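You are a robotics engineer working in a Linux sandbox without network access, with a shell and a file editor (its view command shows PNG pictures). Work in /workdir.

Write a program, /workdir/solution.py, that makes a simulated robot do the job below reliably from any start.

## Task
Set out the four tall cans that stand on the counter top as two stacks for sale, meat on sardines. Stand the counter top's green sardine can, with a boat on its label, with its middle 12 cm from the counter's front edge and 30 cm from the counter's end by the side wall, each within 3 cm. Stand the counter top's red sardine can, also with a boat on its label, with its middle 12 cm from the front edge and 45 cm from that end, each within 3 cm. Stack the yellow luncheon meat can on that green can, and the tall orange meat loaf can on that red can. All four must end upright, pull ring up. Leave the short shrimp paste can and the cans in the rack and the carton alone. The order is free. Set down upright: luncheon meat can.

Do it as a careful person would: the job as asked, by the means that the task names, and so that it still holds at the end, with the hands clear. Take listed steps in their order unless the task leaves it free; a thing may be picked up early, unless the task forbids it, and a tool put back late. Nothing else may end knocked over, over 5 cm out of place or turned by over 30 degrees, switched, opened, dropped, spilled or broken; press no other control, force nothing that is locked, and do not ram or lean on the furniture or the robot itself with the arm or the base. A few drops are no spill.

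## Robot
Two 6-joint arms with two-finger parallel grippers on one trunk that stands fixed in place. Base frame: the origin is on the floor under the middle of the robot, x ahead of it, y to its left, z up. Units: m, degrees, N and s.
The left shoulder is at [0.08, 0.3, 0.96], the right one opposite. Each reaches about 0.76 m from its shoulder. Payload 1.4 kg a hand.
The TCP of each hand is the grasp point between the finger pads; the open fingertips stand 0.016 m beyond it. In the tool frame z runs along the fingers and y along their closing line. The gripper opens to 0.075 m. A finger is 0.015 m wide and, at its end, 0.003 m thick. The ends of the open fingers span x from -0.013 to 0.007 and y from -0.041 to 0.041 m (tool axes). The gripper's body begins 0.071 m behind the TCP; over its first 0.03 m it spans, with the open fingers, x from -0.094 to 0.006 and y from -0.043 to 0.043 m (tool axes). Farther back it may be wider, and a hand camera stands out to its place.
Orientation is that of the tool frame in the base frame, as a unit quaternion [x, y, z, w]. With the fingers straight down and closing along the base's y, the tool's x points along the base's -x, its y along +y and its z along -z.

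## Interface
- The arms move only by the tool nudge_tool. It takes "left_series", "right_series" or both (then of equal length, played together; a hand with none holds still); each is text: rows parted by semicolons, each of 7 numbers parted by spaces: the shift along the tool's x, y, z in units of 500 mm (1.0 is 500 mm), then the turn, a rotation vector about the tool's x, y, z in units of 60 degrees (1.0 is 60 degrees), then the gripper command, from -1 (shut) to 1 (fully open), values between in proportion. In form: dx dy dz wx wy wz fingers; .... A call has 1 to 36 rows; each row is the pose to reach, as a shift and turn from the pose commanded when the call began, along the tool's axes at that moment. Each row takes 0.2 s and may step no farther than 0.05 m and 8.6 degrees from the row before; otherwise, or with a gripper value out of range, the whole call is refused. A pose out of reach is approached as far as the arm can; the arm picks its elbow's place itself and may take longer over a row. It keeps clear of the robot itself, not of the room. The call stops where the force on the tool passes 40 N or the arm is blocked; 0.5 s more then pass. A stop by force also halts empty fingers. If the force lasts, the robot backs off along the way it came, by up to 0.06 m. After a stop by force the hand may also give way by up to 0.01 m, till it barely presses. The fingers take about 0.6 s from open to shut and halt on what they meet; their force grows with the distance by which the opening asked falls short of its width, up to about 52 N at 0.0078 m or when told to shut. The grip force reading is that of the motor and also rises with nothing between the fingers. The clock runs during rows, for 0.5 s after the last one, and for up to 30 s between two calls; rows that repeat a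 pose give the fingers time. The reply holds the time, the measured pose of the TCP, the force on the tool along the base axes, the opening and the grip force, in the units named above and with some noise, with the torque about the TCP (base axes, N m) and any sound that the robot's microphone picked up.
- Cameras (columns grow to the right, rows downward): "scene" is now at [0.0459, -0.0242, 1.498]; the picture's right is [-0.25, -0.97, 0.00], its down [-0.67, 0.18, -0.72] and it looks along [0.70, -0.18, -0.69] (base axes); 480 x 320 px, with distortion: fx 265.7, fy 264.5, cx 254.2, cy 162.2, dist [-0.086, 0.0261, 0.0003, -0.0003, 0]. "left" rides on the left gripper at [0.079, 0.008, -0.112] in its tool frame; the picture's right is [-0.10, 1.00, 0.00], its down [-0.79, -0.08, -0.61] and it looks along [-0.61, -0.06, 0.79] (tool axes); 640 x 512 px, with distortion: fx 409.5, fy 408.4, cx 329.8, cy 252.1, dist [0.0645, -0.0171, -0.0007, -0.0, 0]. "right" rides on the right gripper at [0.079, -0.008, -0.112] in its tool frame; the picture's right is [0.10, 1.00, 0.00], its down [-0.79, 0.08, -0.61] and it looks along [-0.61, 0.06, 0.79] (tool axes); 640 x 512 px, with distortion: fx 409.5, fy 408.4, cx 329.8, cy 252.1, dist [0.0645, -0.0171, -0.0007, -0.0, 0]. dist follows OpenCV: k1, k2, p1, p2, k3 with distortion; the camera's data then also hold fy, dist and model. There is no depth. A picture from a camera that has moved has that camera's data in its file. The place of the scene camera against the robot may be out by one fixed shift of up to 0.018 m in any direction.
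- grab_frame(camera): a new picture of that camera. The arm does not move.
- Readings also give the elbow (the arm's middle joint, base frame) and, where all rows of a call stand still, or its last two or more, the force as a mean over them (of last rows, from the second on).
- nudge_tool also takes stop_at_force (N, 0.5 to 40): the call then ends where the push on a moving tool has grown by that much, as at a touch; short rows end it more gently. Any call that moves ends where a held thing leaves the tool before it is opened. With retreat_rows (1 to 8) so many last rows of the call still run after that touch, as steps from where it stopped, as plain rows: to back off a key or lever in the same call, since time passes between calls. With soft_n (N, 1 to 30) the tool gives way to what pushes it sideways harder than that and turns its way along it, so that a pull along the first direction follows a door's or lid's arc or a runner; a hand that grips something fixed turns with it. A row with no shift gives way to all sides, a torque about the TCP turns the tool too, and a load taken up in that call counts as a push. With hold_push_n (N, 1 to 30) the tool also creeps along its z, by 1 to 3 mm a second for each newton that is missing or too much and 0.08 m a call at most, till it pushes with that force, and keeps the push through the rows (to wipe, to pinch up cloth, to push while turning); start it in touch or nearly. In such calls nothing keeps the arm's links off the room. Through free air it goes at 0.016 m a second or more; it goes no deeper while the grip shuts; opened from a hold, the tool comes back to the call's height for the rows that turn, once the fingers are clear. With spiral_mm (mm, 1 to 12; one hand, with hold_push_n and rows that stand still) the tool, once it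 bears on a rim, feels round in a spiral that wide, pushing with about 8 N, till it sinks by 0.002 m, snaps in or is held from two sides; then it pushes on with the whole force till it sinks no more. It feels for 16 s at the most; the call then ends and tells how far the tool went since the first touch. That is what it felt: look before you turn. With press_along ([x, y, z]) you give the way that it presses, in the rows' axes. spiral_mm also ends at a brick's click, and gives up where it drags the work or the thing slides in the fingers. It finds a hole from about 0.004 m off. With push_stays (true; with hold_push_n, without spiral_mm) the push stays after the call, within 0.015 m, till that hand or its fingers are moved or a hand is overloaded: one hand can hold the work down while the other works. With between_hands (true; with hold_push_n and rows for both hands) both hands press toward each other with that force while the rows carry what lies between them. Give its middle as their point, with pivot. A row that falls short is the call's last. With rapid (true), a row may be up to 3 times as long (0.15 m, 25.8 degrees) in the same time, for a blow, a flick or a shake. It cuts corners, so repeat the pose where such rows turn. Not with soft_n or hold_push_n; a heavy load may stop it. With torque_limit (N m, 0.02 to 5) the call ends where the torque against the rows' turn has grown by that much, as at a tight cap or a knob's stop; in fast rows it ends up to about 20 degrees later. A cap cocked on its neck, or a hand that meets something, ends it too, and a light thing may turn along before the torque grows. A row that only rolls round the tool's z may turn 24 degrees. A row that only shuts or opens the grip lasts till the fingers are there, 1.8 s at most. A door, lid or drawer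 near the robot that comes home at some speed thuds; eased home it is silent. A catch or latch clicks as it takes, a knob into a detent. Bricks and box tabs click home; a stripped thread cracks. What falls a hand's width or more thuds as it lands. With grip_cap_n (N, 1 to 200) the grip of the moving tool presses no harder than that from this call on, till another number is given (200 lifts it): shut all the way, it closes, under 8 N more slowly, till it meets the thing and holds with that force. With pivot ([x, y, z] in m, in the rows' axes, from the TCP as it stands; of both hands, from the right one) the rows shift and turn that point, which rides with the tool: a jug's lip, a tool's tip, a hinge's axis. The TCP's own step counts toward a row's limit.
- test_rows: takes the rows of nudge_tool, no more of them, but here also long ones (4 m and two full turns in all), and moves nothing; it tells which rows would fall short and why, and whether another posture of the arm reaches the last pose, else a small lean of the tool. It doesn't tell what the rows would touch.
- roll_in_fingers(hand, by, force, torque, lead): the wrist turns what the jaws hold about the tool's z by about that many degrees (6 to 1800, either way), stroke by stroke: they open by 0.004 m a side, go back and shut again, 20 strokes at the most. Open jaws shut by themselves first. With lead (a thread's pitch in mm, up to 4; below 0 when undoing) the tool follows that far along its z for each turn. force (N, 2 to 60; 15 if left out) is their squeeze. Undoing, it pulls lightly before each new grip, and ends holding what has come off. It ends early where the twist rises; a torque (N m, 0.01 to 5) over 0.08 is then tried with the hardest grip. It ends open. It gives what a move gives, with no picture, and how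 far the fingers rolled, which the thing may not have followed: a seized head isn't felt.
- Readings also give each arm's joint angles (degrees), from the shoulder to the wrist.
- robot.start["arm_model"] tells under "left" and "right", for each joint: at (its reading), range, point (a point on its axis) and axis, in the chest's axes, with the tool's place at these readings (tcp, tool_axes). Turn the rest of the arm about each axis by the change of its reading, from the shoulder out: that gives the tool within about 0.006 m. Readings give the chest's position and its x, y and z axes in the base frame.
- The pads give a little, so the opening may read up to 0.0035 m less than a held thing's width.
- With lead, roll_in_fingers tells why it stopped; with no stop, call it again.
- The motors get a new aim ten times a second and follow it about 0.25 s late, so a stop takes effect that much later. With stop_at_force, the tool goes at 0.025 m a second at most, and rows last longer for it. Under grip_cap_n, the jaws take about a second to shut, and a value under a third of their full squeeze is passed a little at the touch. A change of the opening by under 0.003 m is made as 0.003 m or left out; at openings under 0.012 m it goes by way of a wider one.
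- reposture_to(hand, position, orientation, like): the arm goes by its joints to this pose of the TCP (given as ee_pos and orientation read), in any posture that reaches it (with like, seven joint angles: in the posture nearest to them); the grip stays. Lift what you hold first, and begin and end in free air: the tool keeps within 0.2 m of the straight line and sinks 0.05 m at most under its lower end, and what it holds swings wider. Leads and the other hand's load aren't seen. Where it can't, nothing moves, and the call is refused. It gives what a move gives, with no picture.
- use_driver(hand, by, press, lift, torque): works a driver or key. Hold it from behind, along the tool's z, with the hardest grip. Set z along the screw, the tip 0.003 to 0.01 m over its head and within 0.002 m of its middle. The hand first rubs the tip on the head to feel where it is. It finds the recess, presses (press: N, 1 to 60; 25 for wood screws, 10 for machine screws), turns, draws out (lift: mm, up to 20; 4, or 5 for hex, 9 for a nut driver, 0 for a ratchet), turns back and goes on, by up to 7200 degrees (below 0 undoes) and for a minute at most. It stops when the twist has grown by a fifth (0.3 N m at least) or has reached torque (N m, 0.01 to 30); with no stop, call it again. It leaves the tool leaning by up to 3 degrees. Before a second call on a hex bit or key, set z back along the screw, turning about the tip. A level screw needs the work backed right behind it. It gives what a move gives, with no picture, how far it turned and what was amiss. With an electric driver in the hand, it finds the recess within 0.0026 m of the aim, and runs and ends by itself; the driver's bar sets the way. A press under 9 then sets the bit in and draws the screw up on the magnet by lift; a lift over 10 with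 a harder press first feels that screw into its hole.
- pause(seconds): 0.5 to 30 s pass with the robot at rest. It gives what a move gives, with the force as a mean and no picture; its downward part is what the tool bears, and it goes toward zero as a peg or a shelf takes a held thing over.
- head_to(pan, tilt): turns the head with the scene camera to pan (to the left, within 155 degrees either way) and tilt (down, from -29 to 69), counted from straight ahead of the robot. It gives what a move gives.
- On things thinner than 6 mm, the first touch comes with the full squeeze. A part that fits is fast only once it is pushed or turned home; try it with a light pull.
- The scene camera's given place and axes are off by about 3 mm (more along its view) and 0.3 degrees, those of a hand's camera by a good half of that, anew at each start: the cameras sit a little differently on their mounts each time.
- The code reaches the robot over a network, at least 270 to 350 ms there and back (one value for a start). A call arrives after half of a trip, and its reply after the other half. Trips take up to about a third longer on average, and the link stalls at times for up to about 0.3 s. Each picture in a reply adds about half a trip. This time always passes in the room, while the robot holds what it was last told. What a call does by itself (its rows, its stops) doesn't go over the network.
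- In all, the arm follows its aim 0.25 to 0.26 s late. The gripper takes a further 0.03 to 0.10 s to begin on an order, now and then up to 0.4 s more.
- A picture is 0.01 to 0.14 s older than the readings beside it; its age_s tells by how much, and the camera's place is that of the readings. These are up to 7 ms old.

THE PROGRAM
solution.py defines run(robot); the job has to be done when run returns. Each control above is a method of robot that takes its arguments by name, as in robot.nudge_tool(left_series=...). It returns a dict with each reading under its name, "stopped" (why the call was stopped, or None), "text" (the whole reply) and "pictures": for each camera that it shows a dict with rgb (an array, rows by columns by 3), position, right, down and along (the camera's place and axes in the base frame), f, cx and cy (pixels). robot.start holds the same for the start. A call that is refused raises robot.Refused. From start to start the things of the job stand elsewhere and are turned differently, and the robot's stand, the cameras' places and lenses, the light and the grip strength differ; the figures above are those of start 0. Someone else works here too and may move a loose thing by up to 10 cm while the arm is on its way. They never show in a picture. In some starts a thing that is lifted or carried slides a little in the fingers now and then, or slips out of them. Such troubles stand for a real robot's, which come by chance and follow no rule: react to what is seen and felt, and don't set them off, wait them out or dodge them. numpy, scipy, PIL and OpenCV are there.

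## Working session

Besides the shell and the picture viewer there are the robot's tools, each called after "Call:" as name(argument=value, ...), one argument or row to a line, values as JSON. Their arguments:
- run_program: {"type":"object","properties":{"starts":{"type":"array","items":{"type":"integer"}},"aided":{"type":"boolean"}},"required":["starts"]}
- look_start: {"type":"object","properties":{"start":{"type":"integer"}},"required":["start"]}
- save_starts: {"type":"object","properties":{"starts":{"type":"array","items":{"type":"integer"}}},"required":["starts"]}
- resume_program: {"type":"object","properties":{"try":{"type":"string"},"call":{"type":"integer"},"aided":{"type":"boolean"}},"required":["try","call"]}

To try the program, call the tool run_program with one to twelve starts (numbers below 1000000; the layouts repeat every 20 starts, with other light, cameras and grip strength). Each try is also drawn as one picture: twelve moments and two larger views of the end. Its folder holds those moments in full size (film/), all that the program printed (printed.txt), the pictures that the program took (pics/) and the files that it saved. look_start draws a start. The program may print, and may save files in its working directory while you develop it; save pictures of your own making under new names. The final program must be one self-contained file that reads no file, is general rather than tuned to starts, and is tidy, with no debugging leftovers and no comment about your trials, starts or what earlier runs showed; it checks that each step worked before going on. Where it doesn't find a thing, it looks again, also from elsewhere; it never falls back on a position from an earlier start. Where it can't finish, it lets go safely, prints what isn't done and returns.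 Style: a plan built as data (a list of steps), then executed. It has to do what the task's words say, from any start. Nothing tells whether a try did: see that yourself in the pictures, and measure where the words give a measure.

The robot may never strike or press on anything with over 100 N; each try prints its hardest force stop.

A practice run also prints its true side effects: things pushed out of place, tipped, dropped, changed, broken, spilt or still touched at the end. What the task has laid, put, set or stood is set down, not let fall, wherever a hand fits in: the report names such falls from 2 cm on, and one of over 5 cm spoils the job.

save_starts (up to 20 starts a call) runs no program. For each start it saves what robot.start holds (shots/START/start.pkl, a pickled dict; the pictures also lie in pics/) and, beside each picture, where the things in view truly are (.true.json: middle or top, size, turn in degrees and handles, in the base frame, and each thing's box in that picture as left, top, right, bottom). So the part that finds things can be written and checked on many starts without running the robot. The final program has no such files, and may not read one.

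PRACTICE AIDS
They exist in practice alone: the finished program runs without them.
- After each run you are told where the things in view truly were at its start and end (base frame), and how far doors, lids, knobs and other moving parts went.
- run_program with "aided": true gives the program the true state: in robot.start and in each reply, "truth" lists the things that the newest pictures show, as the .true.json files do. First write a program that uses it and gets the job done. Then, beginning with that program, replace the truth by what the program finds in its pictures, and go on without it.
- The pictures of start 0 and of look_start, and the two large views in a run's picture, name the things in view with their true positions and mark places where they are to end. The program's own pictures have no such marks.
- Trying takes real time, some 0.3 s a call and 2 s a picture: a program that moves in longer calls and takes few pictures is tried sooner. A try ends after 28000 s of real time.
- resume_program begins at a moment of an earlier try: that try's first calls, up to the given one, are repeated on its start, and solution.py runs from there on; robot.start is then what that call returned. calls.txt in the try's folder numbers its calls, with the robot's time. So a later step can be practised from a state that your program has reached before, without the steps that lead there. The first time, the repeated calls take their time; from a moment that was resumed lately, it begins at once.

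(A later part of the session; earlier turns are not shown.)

```bash
cd /workdir && wc -l src/*.py && cat src/a_head.py src/b_vision.py
```

```text
  125 src/a_head.py
  348 src/b_vision.py
  234 src/c_arm.py
  474 src/d_job.py
 1181 total
"""Set out four tall cans on the counter top as two stacks, meat on sardines.

The scene camera finds the counter's corner and the cans.  A hand takes each can
with its fingers slanting down, steered by its own camera; the other hand's
camera watches from the side while a can is stacked.  The counter is surveyed
after every move, and the first step of PLAN that does not hold is done next.
"""
from dataclasses import dataclass

import cv2
import numpy as np
from scipy.spatial.distance import cdist
from scipy.spatial.transform import Rotation

UP = np.array([0.0, 0.0, 1.0])
COUNTER_Z = 0.92
EDGE_TRIM = 0.014       # the blue trim stands out this far before the beige top
RADIUS = 0.027          # of every can, at its rims
LABEL_RADIUS = 0.0263
LABEL_END = 0.040
RIM_RADIUS = 0.0265
RIM_END = 0.0437
HEIGHT = 0.0875         # of the tall cans
SHORT_HEIGHT = 0.054    # of the shrimp paste can
WEIGHT = 1.9
OPENING = 0.075

NAMES = {"green": "green sardine can", "red": "red sardine can",
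         "yellow": "luncheon meat can", "orange": "meat loaf can"}
# Hue and its spread in degrees, least saturation.
HUES = {"red": (-3, 15, 0.45), "yellow": (44, 11, 0.48), "orange": (24, 9, 0.50), "blue": (205, 35, 0.15)}

CAMERA_AXIS = np.array([-0.61, 0.0, 0.79])     # where a hand's camera looks, in the tool frame
# Corners of a finger in the tool frame, y counted outward from its pad.
FINGER = np.array([[0.006, 0, 0.016], [0.006, 0.003, 0.016], [-0.010, 0, 0.012], [-0.010, 0.003, 0.012],
                   [0.006, 0.023, -0.039], [0.006, 0.025, -0.06], [0.006, 0, -0.06],
                   [-0.05, 0, -0.04], [-0.05, 0, -0.06], [-0.05, 0.025, -0.06]])
# Balls (x, y, z, radius) that cover a finger, counted likewise, and the rest of the hand.
FINGER_BALLS = np.array([[-0.002, -0.002, 0.009, 0.008], [-0.005, 0.001, -0.012, 0.012], [-0.006, 0.012, -0.036, 0.013],
                         [-0.006, 0.013, -0.054, 0.013], [-0.04, 0.010, -0.05, 0.016], [-0.07, 0.008, -0.06, 0.02]])
BODY_BALLS = np.array([[-0.012, -0.026, -0.08, 0.021], [-0.012, 0.026, -0.08, 0.021], [-0.07, -0.026, -0.08, 0.026],
                       [-0.07, 0.026, -0.08, 0.026], [-0.044, 0, -0.12, 0.04], [-0.044, 0, -0.16, 0.04],
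                       [0.012, 0, -0.12, 0.015], [0.045, 0, -0.12, 0.017], [0.087, 0, -0.122, 0.026]])


def unit(v):
    return v / np.maximum(np.linalg.norm(v, axis=-1, keepdims=True), 1e-9)


def heading(degrees):
    """Level unit vector(s) at that angle from the base's x."""
    a = np.radians(degrees)
    return np.stack([np.cos(a), np.sin(a), np.zeros_like(a)], axis=-1)


def ramp(x, low, high):
    return np.clip((x - low) / (high - low), 0.0, 1.0)


def lattice(*ranges):
    """All combinations of the ranges' values, one to a row."""
    return np.stack(np.meshgrid(*ranges, indexing="ij"), axis=-1).reshape(-1, len(ranges))


@dataclass
class Can:
    centre: np.ndarray
    axis: np.ndarray
    height: float = HEIGHT

    @property
    def upright(self):
        return abs(self.axis[2]) > 0.9

    @property
    def top(self):
        return self.centre + self.axis * self.height / 2

    @property
    def foot(self):
        return self.centre - self.axis * self.height / 2

    def distance(self, points):
        """Distance of the points from the can's surface, below 0 inside it."""
        offset = points - self.centre
        along = offset @ self.axis
        radial = np.linalg.norm(offset - along[..., None] * self.axis, axis=-1) - RADIUS
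        axial = np.abs(along) - self.height / 2
        return (np.hypot(np.maximum(radial, 0), np.maximum(axial, 0))
                + np.minimum(np.maximum(radial, axial), 0))


def standing(xy, level=0, height=HEIGHT):
    return Can(np.array([xy[0], xy[1], COUNTER_Z + level * HEIGHT + height / 2]), UP, height)


def resting(can):
    """The nearest way for a can to stand or lie still."""
    if abs(can.axis[2]) > 0.7:
        return standing(can.centre, level=int(can.centre[2] > COUNTER_Z + HEIGHT))
    return Can(np.r_[can.centre[:2], COUNTER_Z + RADIUS], unit(can.axis * [1, 1, 0]))


def apart(a, b):
    return np.linalg.norm(a.centre - b.centre)


@dataclass
class Counter:
    """The counter top, measured from its front corner by the side wall."""
    corner: np.ndarray
    inward: np.ndarray
    lengthwise: np.ndarray

    def point(self, from_front, from_end):
        return (self.corner + np.multiply.outer(from_front, self.inward)
                + np.multiply.outer(from_end, self.lengthwise))

    def measure(self, points):
        return (points - self.corner) @ self.inward, (points - self.corner) @ self.lengthwise

    def distance(self, points):
        before, above = -self.measure(points)[0], points[..., 2] - COUNTER_Z
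        return np.where(before > 0, np.hypot(before, np.maximum(above, 0)), above)


# ---------------------------------------------------------------- seeing

class View:
    """One picture with its camera model, white-balanced by balance()."""

    def __init__(self, picture):
        self.picture = picture
        self.position = np.array(picture["position"], float)
        self.axes = np.array([picture[k] for k in ("right", "down", "along")], float)
        self.rgb = np.asarray(picture["rgb"], np.float32) / 255
        self.smooth = self.hsv = None

    def balance(self, seen, true):
        """Take out the colour cast, given how a known colour came out."""
        gain = np.asarray(true) / np.maximum(seen, 1e-3)
        self.rgb = self.rgb * (gain / gain.mean()).astype(np.float32)
        self.smooth = cv2.GaussianBlur(self.rgb, (0, 0), 0.6)
        self.hsv = cv2.cvtColor(self.smooth, cv2.COLOR_RGB2HSV)

    def project(self, points):
        local = (points - self.position) @ self.axes.T
        depth = np.maximum(local[..., 2], 1e-3)
        x, y = np.clip(local[..., 0] / depth, -1.8, 1.8), np.clip(local[..., 1] / depth, -1.8, 1.8)
        k1, k2, p1, p2, k3 = self.picture.get("dist", np.zeros(5))
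        r2 = x * x + y * y
        bend = 1 + r2 * (k1 + r2 * (k2 + r2 * k3))
        u = x * bend + 2 * p1 * x * y + p2 * (r2 + 2 * x * x)
        v = y * bend + 2 * p2 * x * y + p1 * (r2 + 2 * y * y)
        return np.stack([self.picture["f"] * u + self.picture["cx"],
                         self.picture.get("fy", self.picture["f"]) * v + self.picture["cy"]], axis=-1)

    @staticmethod
    def read(image, pixels):
        """The image's values at those pixels; 0 outside it."""
        count = pixels.size // 2
        sheet = np.resize(pixels.astype(np.float32), (count // 1024 + 1, 1024, 2))
        values = cv2.remap(np.asarray(image, np.float32), sheet, None, cv2.INTER_LINEAR)
        return values.reshape(-1, *image.shape[2:])[:count].reshape(pixels.shape[:-1] + image.shape[2:])

    def paint(self, image, points, value=1, border=3):
        """Fill the outline of these points in the image."""
        hull = cv2.convexHull(np.round(self.project(points)).astype(np.int32))
        cv2.fillConvexPoly(image, hull, value)
        cv2.polylines(image, [hull], True, value, 2 * border + 1)

    def visible(self, points, pixels):
        return self.read(np.ones(self.rgb.shape[:2], np.float32), pixels) > 0.99

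    def like(self, name):
        """How well each pixel has that colour, from 0 to 1."""
        if name == "green":
            r, g, b = np.moveaxis(self.smooth, -1, 0)
            return ramp((g - r) / (g + r + 0.05), 0.0, 0.09) * ramp((g - b) / (g + b + 0.05), -0.025, 0.01)
        hue, spread, least_saturation = HUES[name]
        off = np.abs((self.hsv[..., 0] - hue + 180) % 360 - 180) / spread
        return (ramp(off, 1.15, 0.7) * ramp(self.hsv[..., 1], least_saturation - 0.07, least_saturation + 0.09)
                * ramp(self.hsv[..., 2], 0.03, 0.07))

    def on_can(self, centres, axes, local):
        """Points of cans, given as (toward the camera, sideways, along the axis)."""
        axes = np.broadcast_to(axes, centres.shape)
        side = unit(np.cross(axes, self.position - centres))
        frames = np.stack([np.cross(side, axes), side, axes], axis=-2)
        return centres[..., None, :] + local @ frames

    def mean_on_can(self, image, centres, axes, local):
        """Mean of the image over such points; hidden points count as 0 once they are many."""
        points = self.on_can(centres, axes, local)
        pixels = self.project(points)
        seen = self.visible(points, pixels)
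        return (self.read(image, pixels) * seen).sum(-1) / np.maximum(seen.sum(-1), 0.6 * len(local))


def wall_points(across, heights):
    """Points on the half of a can's wall that faces the camera."""
    s, h = lattice(across, heights).T
    return np.stack([LABEL_RADIUS * np.sqrt(1 - s * s), LABEL_RADIUS * s, h], axis=-1)


def climb(score, start, steps, halvings):
    """Best parameters near start, by a pattern search with shrinking steps."""
    best, steps = np.array(start, float), np.array(steps, float)
    moves = lattice(*[[0, -1, 1] if s else [0] for s in steps])
    for _ in range(8 * halvings):
        values = score(best + moves * steps)
        pick = np.argmax(values)
        best = best + moves[pick] * steps
        if pick == 0:
            steps, halvings = steps / 2, halvings - 1
            if halvings == 0:
                break
    return best, values[pick]


class SceneView(View):
    """A picture of the scene camera, which looks down on the counter."""
    BEIGE = np.array([0.61, 0.535, 0.445])

    def __init__(self, picture):
        super().__init__(picture)
        patch = self.project(lattice(np.linspace(0.42, 0.72, 20), np.linspace(-0.2, 0.3, 30), [COUNTER_Z]))
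        self.balance(np.median(self.read(self.rgb, patch), axis=0), self.BEIGE)
        top = np.median(self.read(self.rgb, patch), axis=0)
        ratio = np.log(np.maximum(self.rgb, 0.02) / top)
        brightness = ratio.mean(-1)
        tint = np.linalg.norm(ratio - brightness[..., None], axis=-1)
        self.bare = ramp(tint, 0.20, 0.08) * ramp(brightness, -0.55, -0.30) * ramp(brightness, 0.38, 0.25)
        self.white = ramp(brightness, 0.10, 0.28)

    def find_counter(self):
        """The front edge is where beige meets the blue trim; the end is where the beige stops."""
        blue = self.like("blue")
        ys = np.linspace(-0.22, 0.30, 60)

        def front_match(lines):
            edge = np.stack(np.broadcast_arrays(lines[:, :1] + lines[:, 1:] * ys, ys, COUNTER_Z), axis=-1)
            total = 0
            for gap in (0.003, 0.007, 0.012):
                inner, outer = self.project(edge + [gap, 0, 0]), self.project(edge - [gap, 0, 0])
                total = total + (self.read(blue, outer) - self.read(blue, inner)).mean(-1) / 3
            return total + self.read(self.bare, self.project(edge + [0.05, 0, 0])).mean(-1)

        lines = lattice(np.arange(0.2, 0.55, 0.004), np.arange(-0.2, 0.21, 0.02))
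        (x0, slope), front_quality = climb(front_match, lines[np.argmax(front_match(lines))], (0.002, 0.01), 4)
        inward, lengthwise = unit(np.array([1, -slope, 0])), unit(np.array([slope, 1, 0]))
        front = Counter(np.array([x0, 0, COUNTER_Z]), inward, lengthwise)

        ends = np.arange(-0.60, -0.15, 0.001)
        strip = front.point(*lattice(np.linspace(0.02, 0.45, 50), ends).T).reshape(50, len(ends), 3)
        pixels = self.project(strip)
        shade, bare = np.log(self.read(self.rgb, pixels) + 0.03), self.read(self.bare, pixels)
        step = np.linalg.norm(np.roll(shade, -4, 1) - np.roll(shade, 4, 1), axis=-1)
        end_match = (np.tanh(step / 0.2) * np.roll(bare, -14, 1) * np.roll(self.visible(strip, pixels), 6, 1)).mean(0)
        end_match[:15] = end_match[-15:] = 0
        peak = np.argmax(end_match)
        near = slice(max(peak - 8, 0), peak + 9)
        end = np.average(ends[near], weights=np.maximum(end_match[near] - 0.7 * end_match[peak], 0) + 1e-9)
        if front_quality < 1.1 or end_match[peak] < 0.3:
            return None
        return Counter(front.point(-EDGE_TRIM, end), inward, lengthwise)

    def can_match(self, colour, centres, axes, height, label):
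        """High where the label, a metal end and bare counter around both fit a can there."""
        axes = np.broadcast_to(axes, centres.shape)
        axes = axes * np.sign(((self.position - centres) * axes).sum(-1, keepdims=True) + 1e-9)
        half = np.array([0, 0, height / 2])
        near = heading(np.linspace(-70, 70, 7))
        far = near * [-1, 1, 0]
        heights = np.linspace(-0.9, 0.9, 6) * half[2]
        wall = wall_points(np.linspace(-0.85, 0.85, 7), np.linspace(label[0] + 0.003, label[1] - 0.003, 7))
        lid = np.vstack([far * 0.021, far * 0.010, near * 0.016]) + half
        rim = np.vstack([far * 0.024 + half, wall_points([-0.87, 0.87], heights), near * 0.026 - 0.9 * half])
        around = np.vstack([far * 0.033 + half, far * 0.037 + half, near * 0.034 - half,
                            lattice([0.0], [-0.032, 0.032], heights)])

        def mean(image, local):
            return self.mean_on_can(image, centres, axes, local)

        coloured = mean(colour, wall)
        printed = mean(np.maximum(colour, self.white), wall)
        shape = 0.5 * (mean(self.bare, around) - mean(self.bare, rim))
        return (printed + shape) * ramp(coloured, 0.03, 0.2) - 0.7 * (mean(colour, around) + mean(colour, lid))

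    def search(self, colour, counter, height=HEIGHT, label=(-0.040, 0.040)):
        """The best matches of a can that stands on the counter, stands on a can, or lies."""
        def placed(p, z, lying):
            return np.c_[p[:, :2], np.full(len(p), z)], heading(p[:, 2]) if lying else UP

        def best(trials, z, lying):
            def match(p):
                return self.can_match(colour, *placed(p, z, lying), height, label)
            found, quality = climb(match, trials[np.argmax(match(trials))], (0.003, 0.003, 7 * lying), 4)
            centres, axes = placed(found[None], z, lying)
            return Can(centres[0], axes[0] if lying else UP, height), quality

        amount = cv2.GaussianBlur(colour, (0, 0), 4) * cv2.GaussianBlur(self.bare, (0, 0), 12)
        spots = counter.point(*lattice(np.arange(0, 0.53, 0.008), np.arange(0, 0.80, 0.008)).T)

        def seeds(z, count, turns):
            order = np.argsort(-self.read(amount, self.project(spots * [1, 1, 0] + z * UP)))[:count]
            return np.vstack([np.c_[spots[order, :2], np.full(count, turn)] for turn in turns])

        low, high, lying = COUNTER_Z + height / 2, COUNTER_Z + HEIGHT + height / 2, COUNTER_Z + RADIUS
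        return [best(seeds(low, 900, [0]), low, False), best(seeds(high, 900, [0]), high, False),
                best(seeds(lying, 400, range(0, 180, 20)), lying, True)]


@dataclass
class Part:
    """The part of a can that a camera sees: a span of the label along its axis, and which ends."""
    span: tuple
    ends: tuple


WHOLE, TOP, FOOT = Part((-0.0375, 0.0375), (-1, 1)), Part((0.020, 0.039), (1,)), Part((-0.039, -0.005), (-1,))


class HandView(View):
    """A picture of a hand's camera.  Places in it are in the frame of that hand's readings."""
    BODY_GREY = np.array([1.0, 0.945, 0.92])

    def __init__(self, picture, tcp, tool, opening):
        super().__init__(picture)
        self.tcp, self.tool, self.half_opening = tcp, tool, opening / 2
        self.fingers, self.body = np.zeros((2,) + self.rgb.shape[:2], np.float32)
        for side in (-1, 1):
            self.paint(self.fingers, tcp + (FINGER + [0, self.half_opening, 0]) * [1, side, 1] @ tool.T)
        self.paint(self.body, tcp + lattice([0.007, -0.02], [-0.07, 0.07], [-0.062, -0.09]) @ tool.T)
        plate = lattice([0.006], np.linspace(-0.02, 0.02, 30), np.linspace(-0.080, -0.072, 8))
        self.balance(np.median(self.read(self.rgb, self.project(tcp + plate @ tool.T)), axis=0), self.BODY_GREY)
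        self.coarse_edges, self.fine_edges = self.edge_tensor(1.8), self.edge_tensor(0.9)

    def hide(self, can):
        """Leave out what that can covers."""
        rims = np.c_[RADIUS * heading(np.arange(0, 720, 15))[:, :2], np.repeat([-RIM_END, RIM_END], 24)]
        self.paint(self.body, self.on_can(can.centre, can.axis, rims), border=2)

    def visible(self, points, pixels):
        between_fingers = np.abs((points - self.tcp) @ self.tool[:, 1]) < self.half_opening + 0.002
        return (super().visible(points, pixels) & (self.read(self.body, pixels) < 0.5)
                & (between_fingers | (self.read(self.fingers, pixels) < 0.5)))

    def edge_tensor(self, blur):
        """Products of the colour gradients (uu, uv, vv), relative to the brightness around."""
        smooth = cv2.GaussianBlur(self.rgb, (0, 0), blur)
        level = (cv2.GaussianBlur(self.rgb, (0, 0), 9).mean(-1, keepdims=True) + 0.15) / np.hypot(blur, 1)
        dv, du = np.gradient(smooth, axis=(0, 1)) / level
        return np.stack([(du * du).sum(-1), (du * dv).sum(-1), (dv * dv).sum(-1)], axis=-1)

    def label_maps(self, name):
        """The label's colour, and the same with the print on it filled in."""
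        colour = self.like(name)
        patches = cv2.morphologyEx((colour > 0.5).astype(np.uint8), cv2.MORPH_OPEN, np.ones((2, 2), np.uint8))
        filled = np.zeros_like(colour)
        for contour in cv2.findContours(patches, cv2.RETR_EXTERNAL, cv2.CHAIN_APPROX_SIMPLE)[0]:
            cv2.fillConvexPoly(filled, cv2.convexHull(contour), 1)
        return colour, cv2.GaussianBlur(0.3 * colour + 0.7 * filled, (0, 0), 1)

    def label_match(self, maps, centres, axes, part=WHOLE):
        """High where the colour fills that part of a can's label and ends at its border."""
        colour, filled = maps
        across, heights = np.linspace(-0.87, 0.87, 6), np.linspace(*part.span, 7)
        beside = lattice([0.003], RADIUS * np.array([-1.35, -1.1, 1.1, 1.35]), heights)
        beyond = wall_points(across, np.outer(part.ends, [0.043, 0.047, 0.056]).ravel())
        return (self.mean_on_can(filled, centres, axes, wall_points(across, heights))
                - 0.6 * self.mean_on_can(filled, centres, axes, beside)
                - 0.6 * self.mean_on_can(colour, centres, axes, beyond))

    def edge_match(self, tensor, centres, axes, part):
        """Mean edge strength along a can's two sides, its label's ends and its rims."""
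        count = 14
        sight = self.position - centres
        height = (sight * axes).sum(-1)[:, None]
        grazing = np.arccos(np.clip(LABEL_RADIUS / np.linalg.norm(np.cross(axes, sight), axis=-1), 0, 1))[:, None]
        arc, ones = np.radians(np.linspace(-62, 62, count)), np.ones((len(centres), count))
        curves = [(side * grazing, LABEL_RADIUS, np.linspace(*part.span, count)) for side in (-1, 1)]
        for end in part.ends:
            curves.append((arc, LABEL_RADIUS, end * LABEL_END))
            curves.append((arc + np.pi * (part == WHOLE) * (end * height > HEIGHT / 2), RIM_RADIUS, end * RIM_END))
        local = np.stack([np.stack([r * np.cos(a) * ones, r * np.sin(a) * ones, h * ones], axis=-1)
                          for a, r, h in curves], axis=1)
        points = self.on_can(centres, axes, local.reshape(len(centres), -1, 3)).reshape(local.shape)
        pixels = self.project(points)
        tu, tv = np.moveaxis(unit(np.gradient(pixels, axis=-2)), -1, 0)
        uu, uv, vv = np.moveaxis(self.read(tensor, pixels), -1, 0)
        crossing = np.sqrt(np.maximum(tv * tv * uu - 2 * tu * tv * uv + tu * tu * vv, 0))
        running = np.sqrt(np.maximum(tu * tu * uu + 2 * tu * tv * uv + tv * tv * vv, 0))
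        strength = (crossing - running) / (crossing + running + 0.2)
        strength = np.where(self.visible(points, pixels), strength, 0.2).mean(-1)
        return 0.54 * strength[:, :2].mean(-1) + 0.46 * strength[:, 2:].mean(-1)

    def fit(self, name, expected, shifts, swings, doubts, part=WHOLE):
        """Best pose of a can that may be off by three shifts (depth first) and two swings, each within its doubt."""
        maps, doubts, middle = self.label_maps(name), np.array(doubts), np.mean(part.span)
        distance = np.linalg.norm(expected.centre - self.position)
        pixel = distance / self.picture["f"]

        def poses(p):
            axes = Rotation.from_rotvec(p[:, 3:] @ swings, degrees=True).apply(expected.axis)
            return expected.centre + p[:, :3] @ shifts + middle * (expected.axis - axes), axes, part

        def surprise(p):
            return 0.008 * ((p / doubts) ** 2).sum(-1)

        def by_colour(p):
            return self.label_match(maps, *poses(p)) - surprise(p)

        def by_edges(tensor):
            return lambda p: self.edge_match(tensor, *poses(p)) + 0.3 * self.label_match(maps, *poses(p)) - surprise(p)

        def grid(spans, steps):
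            return lattice(*[step * np.arange(-round(span / step), round(span / step) + 1)
                             for span, step in zip(spans, steps)])

        trials = grid(3 * doubts * [0, 1, 1, 0.7, 0], (1, 0.003, 0.003, 7, 1))
        around = grid(np.minimum(2.5 * doubts, (0.04, 0.006, 0.008, 4, 0)),
                      (0.025 * distance, 2 * pixel, 2 * pixel, 2, 1))
        trials = np.vstack([around, around + trials[np.argmax(by_colour(trials))]])
        values = by_edges(self.coarse_edges)(trials)
        steps = np.array([0.008 * distance, pixel, pixel, 0.8, 2])
        results = []
        for _ in range(4):
            start = trials[np.argmax(values)]
            values[(np.abs(trials - start)[:, :3] < (0.03 * distance, 0.003, 0.002)).all(-1)] = -1
            start, _ = climb(by_edges(self.coarse_edges), start, steps, 1)
            results.append(climb(by_edges(self.fine_edges), start, steps / 2, 3))
        best = poses(max(results, key=lambda result: result[1])[0][None])
        label, edges = self.label_match(maps, *best)[0], self.edge_match(self.fine_edges, *best)[0]
        self.last = Can(best[0][0], best[1][0]), label, edges
        return Can(best[0][0], best[1][0]) if label > 0.25 and edges + 0.3 * label > 0.33 else None

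    def shows(self, name, can):
        """Whether that can is still about there."""
        centres = can.centre + lattice(*[[-0.004, 0, 0.004]] * 3)
        return self.label_match(self.label_maps(name), centres, can.axis).max() > 0.3

    def locate(self, name, expected, doubt, part=WHOLE, swing=3):
        """The can of that colour, if it is where it is expected or a few times that doubt away."""
        along = unit(expected.centre + np.mean(part.span) * expected.axis - self.position)
        side = unit(np.cross(expected.axis, along))
        return self.fit(name, expected, np.array([along, side, np.cross(along, side)]), np.array([along, side]),
                        (0.7 * doubt, doubt, doubt, swing, 0.8 * swing), part)

    def locate_held(self, name, expected):
        """The can between the shut fingers, where it mostly slides and swings in their plane."""
        closing = self.tool[:, 1]
        centre = expected.centre - closing * ((expected.centre - self.tcp) @ closing)
        axis = unit(expected.axis - closing * (expected.axis @ closing))
        along = unit(np.cross(closing, np.cross(centre - self.position, closing)))
        return self.fit(name, Can(centre, axis), np.array([along, closing, np.cross(along, closing)]),
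                        np.array([closing, along]), (0.005, 0.0015, 0.015, 9, 2))

    def search(self, name, counter):
        """The can anywhere on the counter, standing or lying, or None."""
        maps = self.label_maps(name)
        amount = cv2.GaussianBlur(maps[1], (0, 0), 8)
        spots = counter.point(*lattice(np.arange(0, 0.53, 0.008), np.arange(0, 0.80, 0.008)).T)
        guesses = []
        for axis, z in [(UP, HEIGHT / 2), (UP, 1.5 * HEIGHT)] + [(heading(a), RADIUS) for a in range(0, 180, 20)]:
            centres = spots[np.argsort(-self.read(amount, self.project(spots + z * UP)))[:500]] + z * UP
            match = self.label_match(maps, centres, axis)
            guesses.append((match.max(), Can(centres[np.argmax(match)], axis)))
        for match, guess in sorted(guesses, key=lambda guess: -guess[0])[:3]:
            seen = match > 0.3 and self.locate(name, guess, 0.025, swing=5)
            if seen and abs(seen.centre[2] - guess.centre[2]) < 0.035:
                return resting(seen)
        return None
```

```bash
cd /workdir && cat src/c_arm.py
```

```text
# ---------------------------------------------------------------- moving

class Trouble(Exception):
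    """A step did not go as planned."""


@dataclass
class Pose:
    """A TCP with the tool's axes as columns, or an array of them."""
    tcp: np.ndarray
    tool: np.ndarray

    def __getitem__(self, index):
        return Pose(self.tcp[index], self.tool[index])

    def shifted(self, shift):
        tcp = self.tcp + shift
        return Pose(tcp, np.broadcast_to(self.tool, tcp.shape + (3,)))

    def back(self, distance):
        """Drawn back along the fingers, and tilted so that the hand's camera keeps in view what was between them."""
        tilt = Rotation.from_rotvec([0, 60 * distance, 0], degrees=True).as_matrix()
        return Pose(self.tcp + distance * self.tool @ [0.14, 0, -1], self.tool @ tilt)

    def place(self, local):
        return self.tcp[..., None, :] + local @ np.swapaxes(self.tool, -1, -2)

    def carry(self, can):
        """Where a can is that is given in the tool frame."""
        return Can(self.tcp + self.tool @ can.centre, self.tool @ can.axis)

    def relative(self, can):
        return Can((can.centre - self.tcp) @ self.tool, can.axis @ self.tool)


def joined(poses):
    return Pose(np.concatenate([p.tcp.reshape(-1, 3) for p in poses]),
                np.concatenate([p.tool.reshape(-1, 3, 3) for p in poses]))


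def tool_frame(azimuth, pitch):
    """The fingers close level and point toward the azimuth, pitched up from straight down."""
    angles = np.stack(np.broadcast_arrays(azimuth, 180 - pitch), axis=-1)
    return Rotation.from_euler("ZY", angles, degrees=True).as_matrix()


def route(start, goal, vias=(), step=0.02, count=None):
    """Evenly spaced poses from start to goal, with the TCP passing the vias."""
    corners = np.array([start.tcp, *vias, goal.tcp])
    run = np.r_[0, np.cumsum(np.linalg.norm(np.diff(corners, axis=0), axis=1) + 1e-9)]
    turn = Rotation.from_matrix(goal.tool @ start.tool.T).as_rotvec()
    count = count or 2 + int(max(run[-1] / step, np.degrees(np.linalg.norm(turn)) / 4.5))
    share = np.linspace(0, 1, count)
    return Pose(np.stack([np.interp(share * run[-1], run, c) for c in corners.T], axis=-1),
                Rotation.from_rotvec(np.outer(share, turn)).as_matrix() @ start.tool)


@dataclass
class Balls:
    """A shape made of balls."""
    centres: np.ndarray
    radii: np.ndarray

    def distance(self, points):
        return (cdist(points.reshape(-1, 3), self.centres) - self.radii).min(-1).reshape(points.shape[:-1])


class Arm:
    """Kinematics of one arm, for arrays of joint angles in radians."""

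    def __init__(self, model, chest):
        self.turning = np.linalg.norm(model["axis"], axis=1) > 0.5
        self.rest = np.radians(model["at"])[self.turning]
        self.limits = np.radians(model["range"])[self.turning].T + np.radians([[1], [-1]])
        self.points = np.array(model["point"])[self.turning] + chest
        self.axes = unit(np.array(model["axis"])[self.turning])
        self.end = Pose(np.array(model["tcp"]) + chest, Rotation.from_matrix(np.array(model["tool_axes"]).T).as_matrix())

    def forward(self, joints):
        """The tool's poses, and the point and axis of each joint."""
        turn, shift = np.tile(np.eye(3), (len(joints), 1, 1)), 0.0
        points, axes = [], []
        for point, axis, angle in zip(self.points, self.axes, (joints - self.rest).T):
            points.append(turn @ point + shift)
            axes.append(turn @ axis)
            turn = turn @ Rotation.from_rotvec(np.outer(angle, axis)).as_matrix()
            shift = points[-1] - turn @ point
        return Pose(turn @ self.end.tcp + shift, turn @ self.end.tool), np.stack(points, 1), np.stack(axes, 1)

    def inverse(self, goals):
        """Joint angles for the poses, and whether each is reached."""
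        joints = np.tile(self.rest, (len(goals.tcp), 1))
        missing = np.ones(len(joints), bool)
        for _ in range(30):
            now, points, axes = self.forward(joints[missing])
            wanted = goals[missing]
            error = np.c_[wanted.tcp - now.tcp, 0.1 * np.cross(now.tool, wanted.tool, axis=1).sum(-1)]
            effect = np.concatenate([np.cross(axes, now.tcp[:, None] - points), 0.2 * axes], axis=-1)
            step = np.linalg.solve(effect @ np.swapaxes(effect, 1, 2) + 1e-4 * np.eye(6), effect @ error[..., None])
            step = step[..., 0] / np.maximum(np.abs(step).max(1) / 0.4, 1)
            joints[missing] = np.clip(joints[missing] + step, *self.limits)
            missing[missing] = np.linalg.norm(error, axis=1) > 2e-4
            if not missing.any():
                break
        return joints, ~missing


class Hand:
    """One arm with its gripper.  Poses are in the scene camera's frame: readings, shifted and twisted."""
    FRICTION_LAG = np.radians([0.18, 0.45, 0.45, 0.5, 0.3, 0.25])
    STIFFNESS = np.array([80.0, 80, 80, 10, 10, 10])

    def __init__(self, robot, side, readings):
        self.robot, self.side, self.readings = robot, side, readings
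        self.outward = 1 if side == "left" else -1
        self.arm = Arm(robot.start["arm_model"][side], np.array(robot.start["chest position"]))
        self.shift, self.twist = np.zeros(3), np.eye(3)
        self.proven_shift = self.shift
        self.lag, self.sag = np.zeros(6), np.zeros(6)
        self.fingers = 1
        self.held = None

    @property
    def opening(self):
        return self.readings[self.side + "_opening"]

    @property
    def grips(self):
        return self.held is not None and abs(self.opening - 2 * RADIUS) < 0.007

    def read_pose(self):
        return Pose(np.array(self.readings[self.side + "_ee_pos"]),
                    Rotation.from_quat(self.readings[self.side + "_orientation"]).as_matrix())

    def pose(self):
        read = self.read_pose()
        return Pose(read.tcp + self.shift, read.tool @ self.twist)

    def solve(self, poses):
        return self.arm.inverse(Pose(poses.tcp - self.shift, poses.tool @ self.twist.T))

    def shape(self, poses, held=None):
        """Balls that cover the hand, the forearm and a held can at these poses; and which poses are reached."""
        joints, reached = self.solve(poses)
        elbow, wrist, roll = np.moveaxis(self.arm.forward(joints)[1][:, 2:5] + self.shift, 1, 0)
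        finger = FINGER_BALLS + [0, RADIUS if held else OPENING / 2, 0, 0]
        balls = [finger, finger * [1, -1, 1, 1], BODY_BALLS]
        if held:
            rims = lattice([-1, 1], range(0, 360, 45))
            across = np.array([[0, 1, 0], np.cross([0, 1, 0], held.axis), [0, 0, 0]])
            balls.append(np.c_[held.centre + np.outer(rims[:, 0] * (HEIGHT / 2 - 0.008), held.axis)
                               + (RADIUS - 0.006) * heading(rims[:, 1]) @ across, np.full(len(rims), 0.008)])
        balls = np.vstack(balls)
        forearm = np.concatenate([np.linspace(elbow, wrist, 5, axis=1), roll[:, None]], axis=1)
        return (np.concatenate([poses.place(balls[:, :3]), forearm], axis=1),
                np.r_[balls[:, 3], np.full(6, 0.048)], reached)

    def obstacle(self):
        centres, radii, _ = self.shape(joined([self.pose()]), self.held)
        return Balls(centres[0], radii + 0.02)

    def send(self, rows):
        series = ";".join(" ".join(f"{value:.5f}" for value in (*row, self.fingers)) for row in rows)
        reply = self.robot.nudge_tool(**{self.side + "_series": series})
        self.readings.update(reply)
        if reply["stopped"]:
            self.lag, self.sag = np.zeros(6), np.zeros(6)
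            raise Trouble(f"the {self.side} hand stopped: {reply['stopped']}")

    def follow(self, path):
        """Move along the poses, aiming ahead by what friction and the load take from each joint."""
        joints, _ = self.solve(path)
        poses, points, axes = self.arm.forward(joints)
        sags = np.cross(axes, poses.tcp[:, None] - points)[..., 2] * (WEIGHT if self.held else 0) / self.STIFFNESS
        aims = [joints[0] + self.lag + self.sag]
        for before, after, self.sag in zip(joints, joints[1:], sags[1:]):
            self.lag = np.clip(self.lag + 4 * (after - before), -self.FRICTION_LAG, self.FRICTION_LAG)
            aims.append(after + self.lag + self.sag)
        aims = self.arm.forward(np.array(aims))[0]
        for first in range(0, len(joints) - 1, 35):
            origin, rows = aims[first], aims[first + 1:first + 36]
            turns = Rotation.from_matrix(origin.tool.T @ rows.tool).as_rotvec(degrees=True)
            rows = np.c_[(rows.tcp - origin.tcp) @ origin.tool / 0.5, turns / 60]
            self.send([*rows, rows[-1]])
        if np.linalg.norm(self.pose().tcp - path.tcp[-1]) > 0.035:
            raise Trouble(f"the {self.side} hand fell short of its aim")

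    def go(self, goal, step=0.015):
        self.follow(route(self.pose(), goal, step=step))

    def settle(self, goal, tolerance=0.002):
        """Make up for what the hand is off the goal, unless something holds it back."""
        before = np.inf
        for _ in range(4):
            off = np.linalg.norm(self.pose().tcp - goal.tcp)
            if off < tolerance or off > max(0.009, 0.9 * before):
                break
            before = off
            self.go(goal)

    def lower(self, resting):
        """Go down in small steps, until what the can stands on keeps the hand from following."""
        for gap in np.arange(min(0.012, self.pose().tcp[2] - resting.tcp[2] - 0.004), -0.028, -0.004):
            aim, before = resting.shifted(gap * UP), self.pose().tcp[2]
            self.go(aim)
            if self.pose().tcp[2] > max(aim.tcp[2] + 0.0055, before - 0.0025):
                return
        raise Trouble("the can met nothing to stand on")

    def set_fingers(self, command):
        self.fingers = command
        self.send(np.zeros((5, 6)))

    def release(self):
        self.held, self.sag = None, np.zeros(6)
        self.set_fingers(1)

    def view(self):
        picture = dict(self.robot.grab_frame(camera=self.side)["pictures"][self.side])
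        read, pose = self.read_pose(), self.pose()
        turn = pose.tool @ read.tool.T
        picture["position"] = pose.tcp + turn @ (picture["position"] - read.tcp)
        picture.update({key: turn @ picture[key] for key in ("right", "down", "along")})
        return HandView(picture, pose.tcp, pose.tool, self.opening)

    def correct(self, seen, can):
        """Correct the hand's place and its roll about the line of sight, by a can that was seen and is known."""
        pose = self.pose()
        sight = pose.tool @ CAMERA_AXIS
        roll = 0.7 * (np.cross(seen.axis, can.axis) @ sight)
        self.twist = self.twist @ Rotation.from_rotvec(roll * CAMERA_AXIS).as_matrix()
        self.shift = self.shift + can.centre - self.pose().carry(pose.relative(seen)).centre
```

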